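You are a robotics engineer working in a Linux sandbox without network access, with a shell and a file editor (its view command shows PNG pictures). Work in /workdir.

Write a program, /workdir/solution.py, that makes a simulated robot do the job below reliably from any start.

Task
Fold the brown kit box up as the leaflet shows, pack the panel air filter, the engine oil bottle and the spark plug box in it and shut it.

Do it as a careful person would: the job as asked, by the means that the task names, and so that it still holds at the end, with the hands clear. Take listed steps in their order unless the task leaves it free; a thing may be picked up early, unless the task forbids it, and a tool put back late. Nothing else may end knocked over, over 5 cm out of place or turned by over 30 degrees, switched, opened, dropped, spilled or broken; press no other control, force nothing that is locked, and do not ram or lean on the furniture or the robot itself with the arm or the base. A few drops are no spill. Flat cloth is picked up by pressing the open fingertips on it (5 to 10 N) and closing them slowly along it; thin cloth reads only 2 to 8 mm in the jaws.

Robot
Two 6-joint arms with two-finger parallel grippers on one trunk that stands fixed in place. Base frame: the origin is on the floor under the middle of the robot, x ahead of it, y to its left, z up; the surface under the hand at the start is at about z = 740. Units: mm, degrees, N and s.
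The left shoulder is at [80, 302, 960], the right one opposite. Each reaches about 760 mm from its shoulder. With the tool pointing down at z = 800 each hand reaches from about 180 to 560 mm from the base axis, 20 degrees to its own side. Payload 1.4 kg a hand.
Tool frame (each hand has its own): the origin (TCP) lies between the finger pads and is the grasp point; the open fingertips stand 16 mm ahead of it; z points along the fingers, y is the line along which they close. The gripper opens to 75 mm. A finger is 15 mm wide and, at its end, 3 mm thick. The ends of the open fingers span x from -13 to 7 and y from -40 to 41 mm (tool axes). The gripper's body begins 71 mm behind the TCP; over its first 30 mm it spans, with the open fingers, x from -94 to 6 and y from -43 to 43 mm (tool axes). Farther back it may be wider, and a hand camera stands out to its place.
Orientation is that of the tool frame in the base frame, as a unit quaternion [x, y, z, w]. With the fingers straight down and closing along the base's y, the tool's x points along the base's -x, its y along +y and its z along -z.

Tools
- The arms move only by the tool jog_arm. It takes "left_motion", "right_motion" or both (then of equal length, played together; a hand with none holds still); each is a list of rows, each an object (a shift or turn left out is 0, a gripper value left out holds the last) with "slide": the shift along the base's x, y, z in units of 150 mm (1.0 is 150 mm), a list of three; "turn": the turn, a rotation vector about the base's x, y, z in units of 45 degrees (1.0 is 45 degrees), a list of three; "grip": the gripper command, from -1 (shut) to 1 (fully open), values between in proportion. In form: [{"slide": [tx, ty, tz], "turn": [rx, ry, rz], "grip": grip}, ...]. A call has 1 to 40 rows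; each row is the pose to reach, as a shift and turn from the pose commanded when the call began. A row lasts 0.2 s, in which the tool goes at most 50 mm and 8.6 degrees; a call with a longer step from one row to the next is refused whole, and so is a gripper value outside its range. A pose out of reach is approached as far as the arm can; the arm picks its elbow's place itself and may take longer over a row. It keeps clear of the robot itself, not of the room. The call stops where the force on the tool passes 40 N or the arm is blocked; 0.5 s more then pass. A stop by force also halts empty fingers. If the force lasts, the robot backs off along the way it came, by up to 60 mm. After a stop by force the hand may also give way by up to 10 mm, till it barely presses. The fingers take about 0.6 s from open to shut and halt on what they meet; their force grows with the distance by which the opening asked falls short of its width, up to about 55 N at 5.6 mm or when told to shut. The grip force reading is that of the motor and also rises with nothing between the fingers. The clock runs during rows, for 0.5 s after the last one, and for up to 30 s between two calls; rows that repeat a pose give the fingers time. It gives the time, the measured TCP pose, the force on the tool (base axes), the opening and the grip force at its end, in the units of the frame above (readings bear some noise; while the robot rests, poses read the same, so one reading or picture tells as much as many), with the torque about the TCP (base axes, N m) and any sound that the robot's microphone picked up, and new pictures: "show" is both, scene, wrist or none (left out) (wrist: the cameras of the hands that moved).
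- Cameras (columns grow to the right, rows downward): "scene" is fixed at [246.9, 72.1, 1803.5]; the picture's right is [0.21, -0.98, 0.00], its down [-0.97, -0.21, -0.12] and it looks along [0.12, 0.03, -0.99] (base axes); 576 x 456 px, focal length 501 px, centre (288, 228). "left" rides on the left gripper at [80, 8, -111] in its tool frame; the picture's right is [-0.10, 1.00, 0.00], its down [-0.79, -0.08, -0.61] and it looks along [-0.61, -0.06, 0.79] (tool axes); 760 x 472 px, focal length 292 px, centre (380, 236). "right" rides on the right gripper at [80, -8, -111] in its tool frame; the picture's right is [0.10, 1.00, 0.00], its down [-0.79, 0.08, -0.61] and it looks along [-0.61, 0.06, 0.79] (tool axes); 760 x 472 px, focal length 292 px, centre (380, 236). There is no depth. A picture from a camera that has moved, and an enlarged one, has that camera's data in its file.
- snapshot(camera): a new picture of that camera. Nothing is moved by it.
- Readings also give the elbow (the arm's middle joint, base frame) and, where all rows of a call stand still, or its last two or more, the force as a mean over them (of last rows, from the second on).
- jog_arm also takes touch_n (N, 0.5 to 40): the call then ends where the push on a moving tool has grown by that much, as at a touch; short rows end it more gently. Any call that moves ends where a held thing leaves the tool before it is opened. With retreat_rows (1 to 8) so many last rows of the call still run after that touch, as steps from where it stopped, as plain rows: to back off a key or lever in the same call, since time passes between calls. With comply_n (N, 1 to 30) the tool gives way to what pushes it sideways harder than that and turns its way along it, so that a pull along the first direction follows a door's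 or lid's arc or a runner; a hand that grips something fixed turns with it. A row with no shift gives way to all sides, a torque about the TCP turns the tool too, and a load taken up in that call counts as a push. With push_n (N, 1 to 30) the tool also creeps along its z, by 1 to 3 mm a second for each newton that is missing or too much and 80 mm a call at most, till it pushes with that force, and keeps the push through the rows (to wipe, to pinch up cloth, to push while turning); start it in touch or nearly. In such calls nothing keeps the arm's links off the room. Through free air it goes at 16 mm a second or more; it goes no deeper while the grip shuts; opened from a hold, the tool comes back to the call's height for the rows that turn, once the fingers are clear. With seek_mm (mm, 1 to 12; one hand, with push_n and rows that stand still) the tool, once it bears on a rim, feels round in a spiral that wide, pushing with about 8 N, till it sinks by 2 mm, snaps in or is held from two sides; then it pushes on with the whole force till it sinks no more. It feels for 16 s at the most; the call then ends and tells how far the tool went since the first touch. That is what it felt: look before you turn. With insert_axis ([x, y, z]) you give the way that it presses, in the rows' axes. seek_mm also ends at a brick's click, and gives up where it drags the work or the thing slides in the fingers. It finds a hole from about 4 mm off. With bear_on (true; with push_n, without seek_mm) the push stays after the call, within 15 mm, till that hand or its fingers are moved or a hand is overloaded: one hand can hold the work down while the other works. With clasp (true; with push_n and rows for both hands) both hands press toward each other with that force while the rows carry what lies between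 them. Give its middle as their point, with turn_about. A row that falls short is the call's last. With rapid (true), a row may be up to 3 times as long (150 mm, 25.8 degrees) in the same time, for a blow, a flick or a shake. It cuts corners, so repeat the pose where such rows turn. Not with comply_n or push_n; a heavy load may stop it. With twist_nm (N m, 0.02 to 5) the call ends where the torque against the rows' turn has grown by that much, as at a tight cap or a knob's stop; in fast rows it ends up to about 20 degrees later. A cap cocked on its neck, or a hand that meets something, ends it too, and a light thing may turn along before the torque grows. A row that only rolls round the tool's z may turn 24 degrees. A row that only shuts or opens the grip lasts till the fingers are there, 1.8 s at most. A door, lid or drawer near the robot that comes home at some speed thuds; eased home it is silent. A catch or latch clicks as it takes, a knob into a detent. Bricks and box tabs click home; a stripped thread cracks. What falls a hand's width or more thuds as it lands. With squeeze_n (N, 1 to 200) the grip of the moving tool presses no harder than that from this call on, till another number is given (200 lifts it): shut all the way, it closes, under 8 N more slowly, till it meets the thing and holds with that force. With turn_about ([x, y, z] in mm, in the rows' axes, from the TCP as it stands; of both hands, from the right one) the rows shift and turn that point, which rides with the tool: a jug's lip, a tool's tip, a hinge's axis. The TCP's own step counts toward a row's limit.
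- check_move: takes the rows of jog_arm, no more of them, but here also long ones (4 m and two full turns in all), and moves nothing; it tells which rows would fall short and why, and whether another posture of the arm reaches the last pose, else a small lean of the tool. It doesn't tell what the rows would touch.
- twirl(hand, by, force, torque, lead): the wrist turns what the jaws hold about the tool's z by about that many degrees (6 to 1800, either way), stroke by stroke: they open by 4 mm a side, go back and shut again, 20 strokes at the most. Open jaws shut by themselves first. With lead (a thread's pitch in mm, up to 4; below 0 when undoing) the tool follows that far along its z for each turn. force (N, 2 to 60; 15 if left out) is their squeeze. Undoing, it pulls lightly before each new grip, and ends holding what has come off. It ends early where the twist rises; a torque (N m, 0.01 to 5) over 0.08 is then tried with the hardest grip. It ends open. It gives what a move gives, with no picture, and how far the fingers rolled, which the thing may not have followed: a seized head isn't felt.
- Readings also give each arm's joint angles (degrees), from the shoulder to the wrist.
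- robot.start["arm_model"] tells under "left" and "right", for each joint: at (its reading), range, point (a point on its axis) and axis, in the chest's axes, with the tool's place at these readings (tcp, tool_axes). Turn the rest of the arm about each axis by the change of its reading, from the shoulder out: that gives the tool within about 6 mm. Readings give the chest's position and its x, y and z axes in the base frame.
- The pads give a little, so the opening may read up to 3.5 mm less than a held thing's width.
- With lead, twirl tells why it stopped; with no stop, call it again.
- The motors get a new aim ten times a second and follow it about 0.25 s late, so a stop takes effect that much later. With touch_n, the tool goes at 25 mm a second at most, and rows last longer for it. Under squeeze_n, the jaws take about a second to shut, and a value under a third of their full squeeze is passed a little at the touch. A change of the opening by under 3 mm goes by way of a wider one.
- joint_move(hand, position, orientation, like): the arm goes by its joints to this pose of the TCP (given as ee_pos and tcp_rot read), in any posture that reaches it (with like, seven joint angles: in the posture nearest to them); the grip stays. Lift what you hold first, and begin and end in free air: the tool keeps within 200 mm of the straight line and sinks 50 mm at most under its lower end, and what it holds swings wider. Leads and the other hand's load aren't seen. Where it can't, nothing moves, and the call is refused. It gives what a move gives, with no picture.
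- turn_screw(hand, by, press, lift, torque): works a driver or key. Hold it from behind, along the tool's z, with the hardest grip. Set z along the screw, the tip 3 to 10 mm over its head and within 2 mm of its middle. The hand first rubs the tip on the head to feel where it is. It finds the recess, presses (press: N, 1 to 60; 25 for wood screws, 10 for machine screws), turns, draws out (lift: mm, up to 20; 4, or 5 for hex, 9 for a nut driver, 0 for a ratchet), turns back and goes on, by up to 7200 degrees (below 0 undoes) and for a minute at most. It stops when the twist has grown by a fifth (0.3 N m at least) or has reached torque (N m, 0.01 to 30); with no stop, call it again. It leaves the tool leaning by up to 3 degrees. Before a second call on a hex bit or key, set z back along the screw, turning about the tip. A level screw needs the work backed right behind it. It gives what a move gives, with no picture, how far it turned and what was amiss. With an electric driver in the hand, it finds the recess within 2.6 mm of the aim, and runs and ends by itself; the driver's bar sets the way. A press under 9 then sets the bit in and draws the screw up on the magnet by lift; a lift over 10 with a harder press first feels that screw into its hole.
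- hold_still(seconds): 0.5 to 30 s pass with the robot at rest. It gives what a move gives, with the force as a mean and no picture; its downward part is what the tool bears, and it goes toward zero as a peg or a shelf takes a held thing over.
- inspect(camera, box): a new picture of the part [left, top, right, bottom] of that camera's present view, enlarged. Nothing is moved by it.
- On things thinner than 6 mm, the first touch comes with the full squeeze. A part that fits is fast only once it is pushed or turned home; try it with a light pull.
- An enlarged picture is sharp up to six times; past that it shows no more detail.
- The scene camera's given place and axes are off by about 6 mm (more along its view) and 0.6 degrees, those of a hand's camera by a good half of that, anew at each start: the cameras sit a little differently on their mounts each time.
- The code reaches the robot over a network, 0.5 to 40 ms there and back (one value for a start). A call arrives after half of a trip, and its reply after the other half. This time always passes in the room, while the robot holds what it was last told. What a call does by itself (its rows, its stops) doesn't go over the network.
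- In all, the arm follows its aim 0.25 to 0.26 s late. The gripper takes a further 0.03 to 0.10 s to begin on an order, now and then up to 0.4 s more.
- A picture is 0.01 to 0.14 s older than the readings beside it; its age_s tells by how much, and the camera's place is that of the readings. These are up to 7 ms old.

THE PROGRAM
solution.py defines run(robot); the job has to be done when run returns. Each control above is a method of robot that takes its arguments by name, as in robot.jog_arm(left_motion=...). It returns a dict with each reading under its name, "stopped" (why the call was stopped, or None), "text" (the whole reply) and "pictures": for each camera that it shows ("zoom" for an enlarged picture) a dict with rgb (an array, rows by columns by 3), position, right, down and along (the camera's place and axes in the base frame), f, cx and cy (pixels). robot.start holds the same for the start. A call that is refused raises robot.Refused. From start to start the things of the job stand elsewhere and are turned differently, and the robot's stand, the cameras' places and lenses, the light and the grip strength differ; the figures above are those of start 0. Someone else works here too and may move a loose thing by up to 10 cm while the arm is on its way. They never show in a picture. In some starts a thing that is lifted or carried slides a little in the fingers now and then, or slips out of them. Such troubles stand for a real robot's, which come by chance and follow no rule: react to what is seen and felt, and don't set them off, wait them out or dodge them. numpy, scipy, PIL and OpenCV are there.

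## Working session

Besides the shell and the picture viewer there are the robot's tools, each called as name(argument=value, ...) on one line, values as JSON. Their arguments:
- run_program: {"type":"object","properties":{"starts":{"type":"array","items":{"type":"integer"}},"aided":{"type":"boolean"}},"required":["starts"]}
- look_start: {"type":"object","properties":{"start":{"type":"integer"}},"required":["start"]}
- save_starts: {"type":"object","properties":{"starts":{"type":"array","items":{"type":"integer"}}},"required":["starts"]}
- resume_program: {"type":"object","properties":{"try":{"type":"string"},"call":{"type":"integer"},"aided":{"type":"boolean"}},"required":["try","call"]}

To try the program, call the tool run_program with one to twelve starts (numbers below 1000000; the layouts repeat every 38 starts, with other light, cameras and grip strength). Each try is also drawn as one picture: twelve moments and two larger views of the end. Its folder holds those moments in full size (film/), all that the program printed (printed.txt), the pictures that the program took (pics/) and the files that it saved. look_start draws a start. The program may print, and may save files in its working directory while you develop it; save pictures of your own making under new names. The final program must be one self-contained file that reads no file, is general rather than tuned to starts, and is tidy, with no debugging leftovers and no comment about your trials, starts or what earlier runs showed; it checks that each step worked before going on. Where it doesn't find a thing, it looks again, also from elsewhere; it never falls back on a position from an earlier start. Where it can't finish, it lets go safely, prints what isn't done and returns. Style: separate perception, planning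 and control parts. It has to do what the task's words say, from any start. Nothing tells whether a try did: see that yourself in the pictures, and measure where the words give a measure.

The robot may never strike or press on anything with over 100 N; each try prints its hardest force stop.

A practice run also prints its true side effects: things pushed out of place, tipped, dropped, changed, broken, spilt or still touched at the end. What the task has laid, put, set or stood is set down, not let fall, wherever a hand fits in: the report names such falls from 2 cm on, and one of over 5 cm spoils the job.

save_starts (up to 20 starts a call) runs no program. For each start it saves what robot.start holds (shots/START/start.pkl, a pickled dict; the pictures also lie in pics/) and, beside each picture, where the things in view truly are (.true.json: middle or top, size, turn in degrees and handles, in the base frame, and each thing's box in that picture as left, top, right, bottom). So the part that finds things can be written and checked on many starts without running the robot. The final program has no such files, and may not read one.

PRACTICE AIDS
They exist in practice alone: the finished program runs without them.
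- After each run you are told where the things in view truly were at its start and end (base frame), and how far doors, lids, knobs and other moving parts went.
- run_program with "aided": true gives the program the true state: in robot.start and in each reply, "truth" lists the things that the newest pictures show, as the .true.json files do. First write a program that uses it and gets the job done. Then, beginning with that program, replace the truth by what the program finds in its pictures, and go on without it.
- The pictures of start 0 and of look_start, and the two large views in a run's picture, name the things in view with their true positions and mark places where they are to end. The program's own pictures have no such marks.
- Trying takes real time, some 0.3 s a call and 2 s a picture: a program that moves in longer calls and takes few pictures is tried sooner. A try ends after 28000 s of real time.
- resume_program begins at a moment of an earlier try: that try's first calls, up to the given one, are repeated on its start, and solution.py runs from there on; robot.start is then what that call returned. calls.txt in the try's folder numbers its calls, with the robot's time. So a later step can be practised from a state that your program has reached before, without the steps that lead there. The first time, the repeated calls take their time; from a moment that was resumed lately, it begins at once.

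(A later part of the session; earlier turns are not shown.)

```bash
cd /workdir; sed -n 420,480p dev/skills.py; cat dev/harness.py; cat dev/e19.py; cat dev/box.py; cat dev/fake.py
```

```text
    W.note("gripped")
    for steps in (((96, 20), (92, 40), (86, 60), (78, 80), (74, 93)), ((66, 93), (58, 92), (49, 92))):
        A.move({h: [wing_aim(W.box, h, g, w) for g, w in steps] for h in HANDS})
        W.note(steps[-1])


def tuck_press(side, gape, height=0, force=0):
    place = np.array([62, -20, 58 + height]) + rot(EY, gape) @ [-114.5, 0, 0] + rot(EY, gape - 36) @ [-14, 0, 1.4]
    return side.aim(place, (0, 25, 0, 75), (6, 0, 16), force * rot(EY, gape - 36) @ -EZ, 0)


def ramp_aim(side, gape, tuck, push=0, back=0):
    edge = np.array([62, -28, 58]) + rot(EY, gape) @ [-114.5, 0, 0] + rot(EY, gape - tuck) @ [-52.3, 0, 1.4]
    stance = (0, 15, 0, np.interp(tuck, (45, 85), (66, 90)), np.interp(tuck, (75, 105), (0, 12)))
    reach = np.clip(edge[2] - 66, 0, 30)
    section = np.array([(x, y * (10 + 0.35 * reach), 16 - reach) for x in (6, -6 - 1.15 * reach) for y in (-1, 1)]) - [0, 0, 16]
    bulge = (section @ side.stance(*stance).T @ side.turn)[:, 0].max()
    slope = np.interp(tuck, (45, 105), (38, 8))
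    return side.aim((edge[0] - bulge - back, edge[1], max(edge[2] - 30, 66)), stance, force=(push * cd(slope), 0, -push * sd(slope)), opening=16)


def shut_lid(W, hand):
    A, helper = W.arms, other(hand)
    side, top = Side(W.box, hand), Side(W.box, helper)
    A.grip(hand, 24)
    A.move({hand: [wing_aim(W.box, hand, 49, 92, 26), side.aim((-40, 135, 100), (72, 0)), side.aim((-30, 130, 185), (15, 20, 0, 45), opening=0), tuck_press(side, 49, 35), tuck_press(side, 49, 2)]})
    W.note("on tuck")
    A.grip(helper, 24)
    hold = Hold(W, helper, 5, 90, (10, 30), (6, 2, 16), 24)
    hold.place[2] = 59.5
    A.move({helper: [wing_aim(W.box, helper, 49, 92, 26), top.aim((-40, 135, 100), (72, 0)), hold.above(30, (0, 30))]})
    hold.take()
    W.note("held")
    A.move({hand: [tuck_press(side, g, 0, 3) for g in (45, 35, 25, 17)]}, speed=80)
    W.note("lowered")
    A.move({hand: [tuck_press(side, 28), tuck_press(side, 38, 15), raised(ramp_aim(side, 36, 34, 0, 12).T, 50), ramp_aim(side, 36, 34, 0, 8)]})
    W.note("ramp")
    for steps in (((36, 2), (50, 4), (60, 5)), ((75, 5), (90, 5)), ((106, 4.5),)):
        A.move({hand: [ramp_aim(side, 35, t, f) for t, f in steps], helper: [hold.against((f, 0, 0)) for t, f in steps]}, speed=60)
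        W.note(steps[-1])
    A.move({hand: [side.aim((u, -28, z), (0, 15, 0, 90, p), force=(f, 0, 0), opening=16) for u, z, p, f in ((-61, 48, 12, 4), (-63, 48, 8, 2))]}, speed=60)
    A.grip(hand, 0, squeeze_n=12)
    W.note("pinched")
    hold.leave(40, (0, 20))
    A.move({hand: side.aim((-63, -28, 48), (0, 15, 0, 90, 8), force=(0, 0, -4)), helper: top.aim((15, 110, 140), (5, 45))})
    A.move({helper: lid_press(top, 36, 20)})
    W.note("over lid")
    for steps in ((36, 28), (20, 12)):
        A.move({helper: [lid_press(top, g, 0, 5) for g in steps]}, speed=60)
        W.note(steps)
    A.grip(hand, 9, squeeze_n=200)
    A.move({hand: [side.aim((-68, -28, 72), (0, 15, 0, 90, 12)), side.aim((-80, 20, 130), (0, 25, 0, 90, 5)), side.aim((-80, 150, 160), (0, 25, 0, 90, 0))]})
    W.note("in")
    A.move({helper: [lid_press(top, g, 0, f, a) for g, f, a in ((8, 5, 80), (3, 6, 90), (-1, 14, 95))]}, speed=50)
    W.note("shut")
    A.move({helper: lid_press(top, 0, 40, 0, 95)})
    W.note("off")
import pickle, os, time
np.set_printoptions(precision=1, suppress=True, linewidth=220)
SHORT={'front wall':'F','back wall':'B','lid':'lid','tuck flap':'tuck','left lid wing':'Lw','right lid wing':'Rw','left front ear':'LFe','right front ear':'RFe','left back ear':'LBe','right back ear':'RBe','left outer wall':'Lo','left wall top':'Lt','left inner wall':'Li','right outer wall':'Ro','right wall top':'Rt','right inner wall':'Ri'}
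class Spy:
    def __init__(s, robot, n=0):
        s.r, s.n, s.start, s.Refused, s.truth = robot, n, robot.start, robot.Refused, robot.start.get('truth')
    def __getattr__(s, name):
        f = getattr(s.r, name)
        def g(**k):
            if s.__dict__.get('W') and name in('jog_arm','joint_move'): save(s.W,'auto')
            out = f(**k); s.n += 1
            if out.get('truth') is not None: s.truth = out['truth']
            for key in out:
                if name!='check_move' and not key.startswith(('left_','right_','chest','text','truth','pictures','clock','stopped','taken','stops so')) and 'times;' not in key and 'joints allow' not in key: print('  NOTE', s.n, key, out[key])
            return out
        return g
def true_box(truth):
    T={t['name']:t for t in truth or []}
    b=T.get('brown kit box')
    if not b: return None
    return pose(rot(EZ,b['yaw']),[b['centre'][0],b['centre'][1],TABLE+CARD/2])
def anchor(W, B):
    Bt=true_box(W.robot.start.get('truth'))
    if Bt is None: return B
    W.scene=Bt@inv(B)@W.scene
    return Bt
def tstr(truth):
    T={t['name']:t for t in truth or []}
    b=T.get('brown kit box')
    return (f"box {[int(v) for v in b['centre']]} {b['yaw']:.0f} t{b['tilt']} " if b else '')+' '.join(f"{v}={T['brown kit box '+k]['now']:.0f}" for k,v in SHORT.items() if 'brown kit box '+k in T and not re.fullmatch(HIDE,v) and abs(T['brown kit box '+k]['now'])>0.6)
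def save(W, name):
    if os.getcwd()=='/workdir': return
    r=W.robot; W.robot=W.arms.robot=None; last=W.arms.last; W.arms.last={k:v for k,v in last.items() if k!='pictures'}
    def plain(o): return {'__c':type(o).__name__,'d':{k:plain(v) for k,v in o.__dict__.items()}} if type(o).__name__ in globals() and hasattr(o,'__dict__') else {k:plain(v) for k,v in o.items()} if isinstance(o,dict) else [plain(v) for v in o] if isinstance(o,list) else o
    pickle.dump((r.n,plain(W)),open(f'ck_{name}.pkl','ab')); W.robot=W.arms.robot=r; W.arms.last=last
    if name!='auto': print('CHECKPOINT',name,'call',r.n,'clock',last.get('clock'))
def load(robot, path, call=None):
    if call: path=f'/workdir/runs/{path}/ck_auto.pkl'
    f=open(path,'rb');n,d=pickle.load(f)
    while call and n<call: n,d=pickle.load(f)
    n=call or n
    def back(o):
        if isinstance(o,dict) and '__c' in o:
            x=object.__new__(globals()[o['__c']]); x.__dict__.update({k:back(v) for k,v in o['d'].items()}); return x
        return {k:back(v) for k,v in o.items()} if isinstance(o,dict) else [back(v) for v in o] if isinstance(o,list) else o
    W=back(d); W.robot=W.arms.robot=Spy(robot,n) if robot else None
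    A=W.arms
    if robot: W.robot.W=W;Spy.W0=W
    if type(robot).__name__=='Fake': robot.attach(W)
    if not hasattr(A,'goal'): A.goal={h:Aim(A.model[h].tool(inverse(h,A.command[h])),opening=min(75,A.last[h+'_opening'])) for h in HANDS}
    if not hasattr(A,'lead'): A.lead={h:(A.q(h),np.zeros(6)) for h in HANDS}
    return W
def shot(W,name,cams=('zoom',)):
    if os.getcwd()=='/workdir': return
    ims=[]
    for c in cams:
        p=W.zoom(apply(W.box,[[-230,-130,0],[230,-130,0],[-230,290,0],[230,290,0]])) if c=='zoom' else W.robot.snapshot(camera=c)['pictures'][c]
        ims.append(cv2.resize(p['rgb'],(int(p['rgb'].shape[1]*456/p['rgb'].shape[0]),456)))
    cv2.imwrite(f's_{W.robot.n:04d}_{name}.png',np.hstack(ims)[...,::-1])
    print('shot',name,tstr(W.robot.truth))
def rep(W,h,tag='',point=(0,0,16)):
    A=W.arms;Bi=inv(W.box)
    print(W.robot.n,tag,h[0],'aim',apply(Bi@A.aim(h),point),'at',apply(Bi@A.where(h),point),'F',Bi[:3,:3]@A.force(h),'op',A.last[h+'_opening'],tstr(W.robot.truth))
import builtins, traceback, re
def print(*a, **k):
    with open('log.txt' if os.getcwd()!='/workdir' else '/dev/stdout','a') as f: builtins.print(re.sub(r'\[ ','[',re.sub(' +',' ',' '.join(map(str,a)))), file=f)
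def run(robot):
    t=time.time()
    try: main(robot)
    except Exception as e: print(*[f'{f.name}:{f.lineno}' for f in traceback.extract_tb(e.__traceback__)],repr(e)[:300])
    if getattr(Spy,'W0',None): save(Spy.W0,'auto');print('last call',Spy.W0.robot.n)
    print('real',round(time.time()-t))
    robot.inspect(camera='scene',box=[0,0,20,20])
def ang(W,k):
    for t in W.robot.truth or []:
        if SHORT.get(t['name'][14:])==k: return t['now']
def sd(a): return np.sin(np.radians(a))
def cd(a): return np.cos(np.radians(a))
def reload(robot,path,n):
    W=load(robot,path);W.robot.n=n;W.arms.last=robot.start
    up=[{'slide':[0,0,.2]},{'slide':[0,0,.5]}];W.robot.jog_arm(left_motion=up,right_motion=up)
    for h in HANDS: W.park(h)
    W.robot.snapshot(camera='scene');W.box=true_box(W.robot.truth);return W
def err(W,h,tag=''):
    A=W.arms;S=Side(W.box,h);f=lambda v:(S.turn.T@v)*[1,S.sign,1]
    print(W.robot.n,tag,h[0],'at',f(apply(A.where(h),(0,0,16))-S.centre),'err',f(apply(A.where(h),(0,0,16))-apply(A.aim(h),(0,0,16))),'F',f(-A.force(h)).round(0),tstr(W.robot.truth))
def sync(W):
    W.box=true_box(W.robot.truth);print(W.robot.n,'sync',tstr(W.robot.truth))
def closeup(W,h,name,point=(0,0,16),half=40,cam=None):
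    if os.getcwd()=='/workdir': return
    A=W.arms;cam=cam or h;p=dict(f=292,cx=380,cy=236)
    u,v=project(p,apply(inv(A.where(cam)@A.model[cam].mount)@A.where(h),point))
    im=W.robot.inspect(camera=cam,box=[int(u-half),int(v-half*.75),int(u+half),int(v+half*.75)])['pictures']['zoom']['rgb']
    im=(255*(im/255)**.6).astype('u1')
    cv2.imwrite(f's_{W.robot.n:04d}_{name}.png',cv2.resize(im,(608,456))[...,::-1])
def _note(W,tag):
    A=W.arms;out=[]
    for h in HANDS:
        S=Side(W.box,h);f=lambda v:(S.turn.T@v)*[1,S.sign,1];tip=apply(A.where(h),(0,0,16))
        if abs(tip[1])<450: out.append(f"{h[0]} e{f(tip-apply(A.aim(h),(0,0,16))).round().astype(int)} F{f(-A.force(h)).round().astype(int)} o{A.last[h+'_opening']:.1f}")
    print(W.robot.n,tag,*out,tstr(W.robot.truth))
World.note=_note
def tab(W,s):
    o,t,i=[ang(W,s+k) for k in 'oti']
    if None in (o,t,i): return '?'
    return f"tabX {93.2+58*cd(o)+6.8*cd(o+t)+60*cd(o+t+i):.2f} z {58*sd(o)+6.8*sd(o+t)+60*sd(o+t+i):.2f} ({o} {t} {i})"
HIDE=''
HIDE='[LR](Fe|Be|o|t|i)'
def main(robot):
    W=load(robot,'067_start26',call=237);A=W.arms;robot=W.robot
    shut_lid(W,'right')
    for h in HANDS: W.park(h)
    shot(W,'c')


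def mirrored(half):
    return np.array(half + [(-x, y) for x, y in half[::-1]], float)


def build_panels():
    """name -> (parent, point on the crease, crease axis, outline in the flat blank)."""
    panels = {
        "floor": (None, (0, 0), EX, mirrored([(93.2, -59), (93.2, 59)])),
        "F": ("floor", (0, -59), -EX, mirrored([(4, -107), (9.7, -112), (11.2, -117.4), (90, -117.4), (90, -59)])),
        "B": ("floor", (0, 59), EX, mirrored([(90, 59), (90, 117)])),
        "lid": ("B", (0, 117), EX, mirrored([(82, 117), (82, 231.5)])),
        "tuck": ("lid", (0, 231.5), EX, mirrored([(77.8, 231.5), (77.8, 262), (75.8, 270), (70.3, 278), (63.7, 282.2), (56, 283.8)])),
    }
    ear = [(90, 62.7), (141.4, 62.7), (145.3, 66.4), (145.3, 99.4), (120, 113.4), (90, 115.3)]
    wing = [(82, 120.3), (91, 121.8), (98.5, 125.4), (107, 132.4), (115.6, 142.3), (123.2, 154), (131.3, 168.5), (131.3, 208.4), (82, 226)]
    for side, s in (("L", -1), ("R", 1)):
        for name, parent, x, outline in (
                ("Fe", "F", 90, [(x, -y) for x, y in ear[::-1]]), ("Be", "B", 90, ear), ("w", "lid", 82, wing),
                ("o", "floor", 93.2, [(93.2, -60.7), (151.2, -60.7), (151.2, 60.7), (93.2, 60.7)]),
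                ("t", side + "o", 151.2, [(151.2, -56.6), (158, -56.6), (158, 56.6), (151.2, 56.6)]),
                ("i", side + "t", 158, [(158, -56.6), (214.9, -53.4), (214.9, 53.4), (158, 56.6)])):
            panels[side + name] = (parent, (s * x, 0), -s * EY, (np.array(outline, float) * [s, 1])[::s])
    return panels


PANELS = build_panels()


def panel_poses(box, angles):
    poses = {None: box}
    for name, (parent, point, axis, _) in PANELS.items():
        poses[name] = poses[parent] @ hinge([*point, 0], axis, angles.get(name, 0))
    return poses


def lifted(points, z=0.0):
    return np.c_[points, np.full(len(points), z)]
import sys;sys.path.insert(0,'/workdir')
import solution as S,numpy as np
from solution import *
import builtins
class Fake:
    class Refused(Exception): pass
    start={}
    def attach(s,W): s.W=W;s.C=dict(W.arms.command);s.op={h:W.arms.goal[h].opening for h in HANDS};s.t=0;s.seen=set();s.start=s.reply()
    def reply(s):
        r={'stopped':None,'clock':s.t,'truth':[dict(name='brown kit box',centre=s.W.box[:3,3],yaw=yaw_of(s.W.box),tilt=0)]+getattr(S,'FAKE_ITEMS',[])}
        for h in HANDS: r.update({h+'_ee_pos':s.C[h][:3,3],h+'_tcp_rot':Rotation.from_matrix(s.C[h][:3,:3]).as_quat(),h+'_wrist_force':[0,0,0],h+'_ft_torque':[0,0,0],h+'_opening':s.op[h]+.5,h+'_grip_force':0})
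        return r
    def check(s,h,T):
        c=apply(T,HAND_CORNERS);pl=np.hypot((c[:,0]-150).clip(0),(abs(c[:,2]-830)-45).clip(0)).min();m=joint_margin(h,T);n=s.W.robot.n
        if (m<6 or pl<22) and (n,h) not in s.seen: s.seen.add((n,h));builtins.print('!',n+1,h,'margin',round(m),'plate',round(pl),inverse(h,T))
    def jog_arm(s,**k):
        for h in HANDS:
            C=P=s.C[h]
            for row in k.get(h+'_motion',[]):
                T=pose(rotvec(np.array(row.get('turn',[0,0,0]))*np.pi/4)@C[:3,:3],C[:3,3]+150*np.array(row.get('slide',[0,0,0])));g=pose_gap(P,T);P=T
                assert np.linalg.norm(g[:3])<50 and np.linalg.norm(g[3:])<8.6,('step',g);s.check(h,T)
                if 'grip' in row: s.op[h]=(row['grip']+1)*37.5
            s.C[h]=P
        s.t+=.5+.2*len(k.get('left_motion') or k['right_motion']);return s.reply()
    def joint_move(s,hand,position,orientation,like): s.C[hand]=pose(Rotation.from_quat(orientation).as_matrix(),position);s.check(hand,s.C[hand]);s.t+=2;return s.reply()
    def hold_still(s,seconds): s.t+=seconds;return s.reply()
    def snapshot(s,camera): return s.reply()
if '-v' not in sys.argv: S.print=lambda *a:0
f=Fake();S.main(f);builtins.print('dry ok',round(f.t),'s')
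```

```bash
cd /workdir; cat dev/kin.py dev/flat.py dev/geom.py; ls runs | tail -12; ./lg
```

```text
import numpy as np
import cv2
from scipy.spatial.transform import Rotation

HANDS = ("left", "right")
SIDE = {"left": 1.0, "right": -1.0}
EX, EY, EZ = np.eye(3)


def unit(v):
    v = np.asarray(v, float)
    return v / np.linalg.norm(v)


def rotvec(v):
    return cv2.Rodrigues(np.asarray(v, float))[0]


def rot(axis, degrees):
    return rotvec(np.asarray(axis, float) * np.radians(degrees))


def log_rot(R):
    return Rotation.from_matrix(R).as_rotvec()


def pose(R=None, p=(0, 0, 0)):
    T = np.eye(4)
    if R is not None:
        T[:3, :3] = R
    T[:3, 3] = p
    return T


def inv(T):
    return pose(T[:3, :3].T, -T[:3, :3].T @ T[:3, 3])


def apply(T, points):
    return np.asarray(points, float) @ T[:3, :3].T + T[:3, 3]


def hinge(point, axis, degrees):
    R = rot(axis, degrees)
    return pose(R, point - R @ np.asarray(point, float))


Q_LOW = np.array([-148, -88, 2, -88, 2, -118.0])
Q_HIGH = np.array([173, 118, 175, 88, 178, 118.0])
Q_REF = np.array([0, 0, 90, 0, 90, 0.0])


def arm_axes(hand):
    s = SIDE[hand]
    points = np.array([[60, 0, 0], [80, 0, 0], [80, 0, 264], [325, 0, 324], [399, 0, 324], [434.3, 0, 324]])
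    axes = np.array([-s * EZ, EY, EY, EY, s * EZ, -s * EX])
    return points + [0, 300 * s, 960], axes


def link_poses(hand, q):
    T, out = np.eye(4), []
    for point, axis, angle in zip(*arm_axes(hand), q - Q_REF):
        T = T @ hinge(point, axis, angle)
        out.append(T)
    return out


def forward(hand, q):
    return link_poses(hand, q)[-1] @ pose(np.c_[-EZ, EY, EX], [565.3, 300 * SIDE[hand], 1240])


def inverse(hand, T):
    s = SIDE[hand]
    w = apply(T, [-44, 0, -166.3]) - [60, 300 * s, 960]
    heading = np.degrees(np.arctan2(w[1], w[0]))
    R = rot(EZ, -heading) @ T[:3, :3]
    swing = np.degrees(np.arcsin(np.clip(R[1, 2], -1, 1)))
    pitch = np.arctan2(-R[2, 2], R[0, 2])
    rest = rot(EZ, -swing) @ rot(EY, -np.degrees(pitch)) @ R
    roll = np.degrees(np.arctan2(rest[2, 1], rest[1, 1]))
    r, h = np.hypot(w[0], w[1]) - 20 - 74 * np.cos(pitch), w[2] + 74 * np.sin(pitch)
    upper, fore, d = 264.0, np.hypot(245, 60), np.hypot(r, h)
    if not abs(upper - fore) < d < upper + fore:
        return None
    lean = np.degrees(np.arctan2(r, h) - np.arccos((upper**2 + d * d - fore**2) / (2 * upper * d)))
    elbow = np.degrees(np.arccos((d * d - upper**2 - fore**2) / (2 * upper * fore)) + np.arctan2(60, 245))
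    return np.array([-s * heading, lean, elbow, np.degrees(pitch) - lean - elbow + 90, 90 + s * swing, -s * roll])


def joint_margin(hand, T):
    q = inverse(hand, T)
    if q is None:
        return -99.0
    return min(np.min(q - Q_LOW), np.min(Q_HIGH - q), q[2] - 25)


def tool_rot(z, x):
    z = unit(z)
    x = unit(np.asarray(x, float) - z * np.dot(x, z))
    return np.c_[x, np.cross(z, x), z]


def read_pose(r, hand):
    return pose(Rotation.from_quat(r[hand + "_tcp_rot"]).as_matrix(), r[hand + "_ee_pos"])


def read_joints(r, hand):
    return np.delete(r[hand + "_joint angles"], 2)


def jacobian(hand, q, point):
    """Rows: the motion (mm/rad) of a base-frame point on the tool, then the tool's turn, per joint."""
    links, (points, axes) = link_poses(hand, q), arm_axes(hand)
    axes = np.array([L[:3, :3] @ a for L, a in zip(links, axes)])
    points = np.array([apply(L, p) for L, p in zip(links, points)])
    return np.c_[np.cross(axes, point - points), axes].T
from scipy.ndimage import map_coordinates
from scipy.optimize import least_squares
CARD = 2.8
HALF = [(0,-106.5),(5.5,-108),(9.7,-112.3),(11.2,-117.4),(90.5,-117.4),(91.5,-115.3),(120,-113.4),(145.3,-99.4),(145.3,-66.4),(141.4,-62.7),(100,-62.7),(100,-60.7),(152.6,-60.7),(152.6,-56.6),(214.9,-53.4),(214.9,-43),(218,-40.5),(218,-22),(214.9,-19)]
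HALF += [(x,-y) for x,y in HALF[:3:-1]]+[(83,117.6),(83,120.3),(91,121.8),(98.5,125.4),(107,132.4),(115.6,142.3),(123.2,154),(131.3,168.5),(131.3,208.4),(82.9,225.7),(82.9,232.3),(77.8,232.5),(77.8,262),(75.8,270),(70.3,278),(63.7,282.2),(56,283.8)]
OUTLINE = np.array(HALF+[(-x,y) for x,y in HALF[:0:-1]],float)
def edge_samples(poly, step=5.0):
    P,N=[],[]
    for a,b in zip(poly,np.roll(poly,-1,0)):
        L=np.linalg.norm(b-a)
        if L<7: continue
        n=max(1,int((L-4)/step))
        for t in (2+(np.arange(n)+.5)/n*(L-4))/L:
            P.append(a+t*(b-a));N.append([(b-a)[1]/L,-(b-a)[0]/L])
    return np.array(P),np.array(N)
def cam_pose(p):
    u,_,vt=np.linalg.svd(np.c_[p['right'],p['down'],p['along']])
    return pose(u@vt,p['position'])
def project(p,Pc):
    return Pc[...,:2]/np.maximum(Pc[...,2:],1)*p['f']+[p['cx']-.5,p['cy']-.5]
def flat_matches(p,M,reach):
    """M: box->camera."""
    if 'card' not in p:
        im=cv2.GaussianBlur(p['rgb'].astype('f4'),(0,0),.7)
        p['red']=im[...,0];p['card']=((im[...,0]>1.08*im[...,1])&(im[...,0]<1.6*im[...,1])&(im[...,1]>1.08*im[...,2])&(im[...,0]>80)).astype('f4')
        p['teal']=((im[...,1]>1.15*im[...,0])&(im[...,2]>1.1*im[...,0])&(im[...,1]>45)).astype('f4')
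    P,N=edge_samples(OUTLINE);P=np.c_[P,np.full(len(P),CARD/2)];N=np.c_[N,np.zeros(len(N))]
    Pc=apply(M,P);uv=project(p,Pc);t=project(p,apply(M,P+np.cross(EZ,N)))-uv;t/=np.linalg.norm(t,axis=1)[:,None]+1e-9
    n=np.c_[-t[:,1],t[:,0]];n*=np.sign(((project(p,apply(M,P+N))-uv)*n).sum(1))[:,None]
    s=np.arange(-reach-5,reach+5.1,.5);G=uv[:,None]+s[None,:,None]*n[:,None]
    get=lambda k: map_coordinates(p[k],[G[...,1],G[...,0]],order=1)
    red,card,teal=get('red'),get('card'),get('teal')
    g=-np.gradient(red,axis=1);ok=(np.roll(card,6,1)>.7)&(np.roll(teal,-9,1)>.7);ok[:,:10]=ok[:,-10:]=False
    sc=g*ok/(1+(s/reach)**2);k=sc.argmax(1).clip(1,len(s)-2);i=np.arange(len(P))
    good=(sc[i,k]>2)&(Pc[:,2]>30)
    d=s[k]+.5*np.clip((g[i,k-1]-g[i,k+1])/(2*(g[i,k-1]-2*g[i,k]+g[i,k+1])-1e-6),-1,1)
    eye=inv(M)[:3,3]-P;facing=((eye*N).sum(1)/eye[:,2]).clip(0,3)
    w=1/(1+facing*CARD*p['f']/Pc[:,2].clip(30))
    return P[good],(uv+d[:,None]*n)[good],(n*w[:,None])[good]
def twist(x): return pose(rotvec(x[3:6]),x[:3])
def fit_flat(p,M,reaches=(40,25,12,6,3)):
    for reach in reaches:
        P,uv,n=flat_matches(p,M,reach)
        if len(P)<20: return None
        f=lambda x:((project(p,apply(twist(x)@M,P))-uv)*n).sum(1)
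        o=least_squares(lambda x:np.r_[f(x),x[:3]*reach*.01],np.zeros(6),loss='cauchy',f_scale=reach/8,x_scale=[1,1,1,.004,.004,.004])
        M=twist(o.x)@M
    return M,(P,uv,n),np.median(abs(o.fun[:-3]))
from scipy.spatial import ConvexHull
def _cyl(a,b,r,n=10):
    a,b=np.array(a,float),np.array(b,float);z=unit(b-a);x=unit(np.cross(z,[.3,.5,.8]));y=np.cross(z,x)
    c=[r*(np.cos(t)*x+np.sin(t)*y) for t in np.arange(n)*2*np.pi/n];return np.r_[a+c,b+c]
def _bx(x,y,z): return np.array([(a,b,c) for a in x for b in y for c in z],float)
SECT=[(16,-6,2),(0,-25,7),(-20,-46,14),(-37,-69,21),(-52,-94,27)]
def hand_parts(h,op):
    P={}
    for s in (1,-1):
        for k,((z0,x0,t0),(z1,x1,t1)) in enumerate(zip(SECT,SECT[1:])):
            P[f"f{'+' if s>0 else '-'}{k}"]=np.r_[_bx((6,x0),(s*op/2,s*(op/2+t0)),(z0,)),_bx((6,x1),(s*op/2,s*(op/2+t1)),(z1,))]
    P['body']=_bx((6,-94),(43,-43),(-55,-101));P['motor']=_cyl((-44,0,-101),(-44,0,-195),30)
    P['cam']=_bx((66,96),(8*SIDE[h]-14,8*SIDE[h]+14),(-104,-134));P['stalk']=_cyl((-20,0,-122),(70,8*SIDE[h],-122),5,4)
    return P
def _cloud(V,step=4):
    H=ConvexHull(V);out=[]
    for a,b,c in V[H.simplices]:
        n=int(max(np.linalg.norm(b-a),np.linalg.norm(c-a),np.linalg.norm(c-b))/step)+1
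        out+=[a+(b-a)*i/n+(c-a)*j/n for i in range(n+1) for j in range(n+1-i)]
    out=np.r_[V,out];_,i=np.unique(np.round(out/step*1.3),axis=0,return_index=True);return np.r_[V,out[i]]
_CL={}
def hand_cloud(h,op):
    if h not in _CL: _CL[h]={k:_cloud(v,2 if k in('f+0','f-0') else 4) for k,v in hand_parts(h,0).items()}
    return {k:v+[0,(op/2 if k[1]=='+' else -op/2) if k[0]=='f' else 0,0] for k,v in _CL[h].items()}
def arm_parts(h,T):
    q=inverse(h,T)
    if q is None: return {}
    L=[l@pose(None,[0,300*SIDE[h],960]) for l in link_poses(h,q)]
    return {'j5':apply(L[3],_cyl((399,0,350),(399,0,410),30)),'j4':apply(L[3],_cyl((325,-36,324),(325,36,324),30)),'l4':apply(L[3],_cyl((335,0,340),(390,0,390),22,6)),
            'fore':apply(L[2],_cyl((130,0,324),(325,0,324),27)),'upper':apply(L[1],_cyl((80,0,0),(80,0,264),30))}
def plate_dist(P,poly):
    a=poly;b=np.roll(poly,-1,0);d=P[:,None,:2]-a;e=b-a
    t=((d*e).sum(2)/(e*e).sum(1)).clip(0,1);r=np.linalg.norm(d-t[...,None]*e,axis=2).min(1)
    cr=((a[:,1]>P[:,None,1])!=(b[:,1]>P[:,None,1]))&(d[...,0]<e[:,0]*d[...,1]/(e[:,1]+1e-9))
    r[cr.sum(1)%2==1]=0;z=abs(P[:,2])-1.5
    return np.where(r==0,z,np.hypot(r,z.clip(0)))
def clearances(hands,box,angles,near=4,extra=()):
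    """hands: {h:(T,op)} -> text"""
    out=[];PP=panel_poses(box,angles);ALL={}
    for h,(T,op) in hands.items():
        C={k:apply(T,v) for k,v in hand_cloud(h,op).items()}
        C.update({k:_cloud(v,14) for k,v in arm_parts(h,T).items() if k!='upper'})
        names=np.concatenate([[k]*len(v) for k,v in C.items()]);P=np.concatenate(list(C.values()));ALL[h]=(names,P)
        m=joint_margin(h,T)
        if m<9: out.append(f'{h[0]}:JOINT {m:.0f} {inverse(h,T)}')
        D={'table':P[:,2]-740+1e3*(P[:,0]<(extra or [0])[0]),'PLATE':np.hypot((P[:,0]-150).clip(0),(abs(P[:,2]-830)-20).clip(0))-18}
        for n,(_,_,_,poly) in PANELS.items():
            Q=apply(inv(PP[n]),P);k=(abs(Q[:,2])<near+2)&((Q[:,:2]>poly.min(0)-near)&(Q[:,:2]<poly.max(0)+near)).all(1)
            D[n]=np.full(len(P),99.)
            if k.any(): D[n][k]=plate_dist(Q[k],poly)
        for n,d in D.items():
            bad={}
            for i in np.nonzero(d<near)[0]: bad[names[i]]=min(bad.get(names[i],99),d[i])
            if bad and not (n in('table','floor') and set(bad)<={'f+0','f-0'} and min(bad.values())>-1): out.append(f"{h[0]}:{n}("+' '.join(f'{k}={v:.0f}' for k,v in bad.items())+')')
    if len(ALL)==2:
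        from scipy.spatial import cKDTree
        (n1,P1),(n2,P2)=ALL.values();d,j=cKDTree(P2).query(P1,distance_upper_bound=40);i=d.argmin()
        if d[i]<25: out.append(f'ARMS {n1[i]}-{n2[j[i]]}={d[i]:.0f}')
    return ' '.join(out)
def draw(hands,box,angles,az=-20,el=25,size=(420,330),scale=.75,centre=(0,0,70),label='',things=()):
    R=box[:3,:3]@rot(EZ,az)@rot(EX,-el)@np.c_[EX,-EZ,EY];c=apply(box,centre)
    W_,H_=size;im=np.full((H_,W_,3),255,'u1');zb=np.full((H_,W_),1e9)
    def face(V,col,edge=False):
        Q=(V-c)@R;uv=Q[:,:2]*scale+[W_/2,H_/2];n=np.cross(Q-Q.mean(0),np.roll(Q,-1,0)-Q.mean(0)).sum(0);n/=np.linalg.norm(n)+1e-9
        if abs(n[2])<.01: return
        m=np.zeros((H_,W_),'u1');cv2.fillPoly(m,[np.round(uv*8).astype('i4')],1,shift=3)
        if edge: cv2.polylines(m,[np.round(uv*8).astype('i4')],True,2,shift=3)
        y,x=np.nonzero(m);z=((Q[0]@n-n[0]*(x-W_/2)/scale-n[1]*(y-H_/2)/scale)/n[2]).clip(Q[:,2].min(),Q[:,2].max());k=z<zb[y,x];y,x=y[k],x[k];zb[y,x]=z[k]
        im[y,x]=np.array(col)*(.5+.5*abs(n@unit([.4,.6,.7])))*np.where(m[y,x]==2,.4,1)[:,None]
    PP=panel_poses(box,angles)
    for n,(_,_,_,poly) in PANELS.items():
        a,b=apply(PP[n],lifted(poly,1.4)),apply(PP[n],lifted(poly,-1.4));face(a,(150,210,250),1);face(b,(80,140,200),1)
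        for i in range(len(a)): face(np.array([a[i-1],a[i],b[i],b[i-1]]),(40,60,90))
    def solid(V,col):
        for t in ConvexHull(V).simplices: face(V[t],col)
    for h,(T,op) in hands.items():
        for k,V in hand_parts(h,op).items(): solid(apply(T,V),(230,150,120) if h=='left' else (120,200,120))
        for k,V in arm_parts(h,T).items(): solid(V,(200,200,200))
    for V in things: solid(V,(60,60,220))
    return cv2.putText(im,label,(4,14),0,.45,(0,0,200))
def sheet(ims,n=3,path='/workdir/tmp/a.png'):
    ims=ims+[ims[0]*0]*(-len(ims)%n);cv2.imwrite(path,np.vstack([np.hstack(ims[k:k+n]) for k in range(0,len(ims),n)]))
057_start26
058_start26
059_start26
060_start26
061_start26
062_start26
063_start26
064_start26
065_start26
066_start26
067_start26
068_start26
runs/068_start26
239 on tuck l e[0 1 0] F[0 -1 -2] o2.1 r e[0 -1 2] F[-2 1 -3] o0.0 box [415, 7, 742] -88 t0 F=85 B=86 lid=44 tuck=34 Lw=91 Rw=86
243 held l e[1 4 -3] F[-1 1 -21] o0.0 r e[0 -1 0] F[0 1 -2] o0.0 box [415, 6, 742] -88 t0 F=85 B=86 lid=43 tuck=38 Lw=86 Rw=86
244 lowered l e[-10 36 -28] F[0 -1 -2] o0.0 r e[0 0 0] F[1 0 -4] o0.0 box [415, 6, 741] -88 t0 F=85 lid=74 tuck=46 Lw=88 Rw=88
245 ramp l e[-10 37 -29] F[1 0 -2] o0.0 r e[2 0 0] F[0 1 -1] o16.0 box [416, 6, 741] -88 t0 F=85 B=86 lid=51 tuck=39 Lw=88
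246 (60, 5) l e[-27 39 -31] F[0 0 1] o0.0 r e[17 -1 0] F[1 -1 -2] o16.0 box [424, 7, 741] -91 t0 F=85 lid=51 tuck=42 Lw=88 Rw=88
247 (90, 5) l e[-27 39 -32] F[1 0 0] o0.0 r e[21 -3 4] F[-5 4 0] o16.0 box [448, 8, 741] -94 t0 F=85 lid=50 tuck=38 Lw=88 Rw=88
248 (106, 4.5) l e[-27 40 -33] F[-2 0 1] o0.0 r e[17 -2 5] F[-3 2 1] o16.0 box [452, 7, 741] -95 t0 F=85 lid=50 tuck=37 Lw=88 Rw=88
250 pinched l e[-28 40 -33] F[-2 1 1] o0.0 r e[8 -1 2] F[1 -1 -1] o0.0 box [454, 7, 741] -95 t0 F=85 lid=50 tuck=40 Lw=88 Rw=88
253 over lid l e[-1 -1 1] F[4 -2 0] o0.0 r e[-3 4 -4] F[0 1 -1] o0.0 box [469, -35, 741] -94 t0 F=85 B=86 lid=51 tuck=38 Lw=88
254 (36, 28) l e[-8 5 -10] F[-2 -1 -2] o0.0 r e[-3 4 -4] F[1 0 0] o0.0 box [469, -35, 741] -94 t0 F=85 B=86 lid=51 tuck=38 Lw=88
255 (20, 12) l e[-4 6 -11] F[0 0 -1] o0.0 r e[-3 4 -4] F[0 0 0] o0.0 box [469, -35, 741] -94 t0 F=85 B=86 lid=51 tuck=38 Lw=88
257 in l e[-4 7 -11] F[1 -1 -1] o0.0 r e[0 1 0] F[-1 -1 2] o10.1 box [469, -35, 741] -94 t0 F=85 B=86 lid=51 tuck=38 Lw=88 Rw=88
258 shut l e[0 22 -30] F[1 0 -2] o0.0 r e[0 1 0] F[0 0 2] o10.1 box [469, -35, 741] -94 t0 F=85 lid=51 tuck=38 Lw=88 Rw=88
259 off l e[0 2 -1] F[0 0 2] o0.0 r e[1 1 0] F[-1 0 0] o10.1 box [469, -35, 741] -94 t0 F=85 lid=51 tuck=38 Lw=88 Rw=88
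shot c box [469, -35, 741] -94 t0 
last call 262
real 81
```

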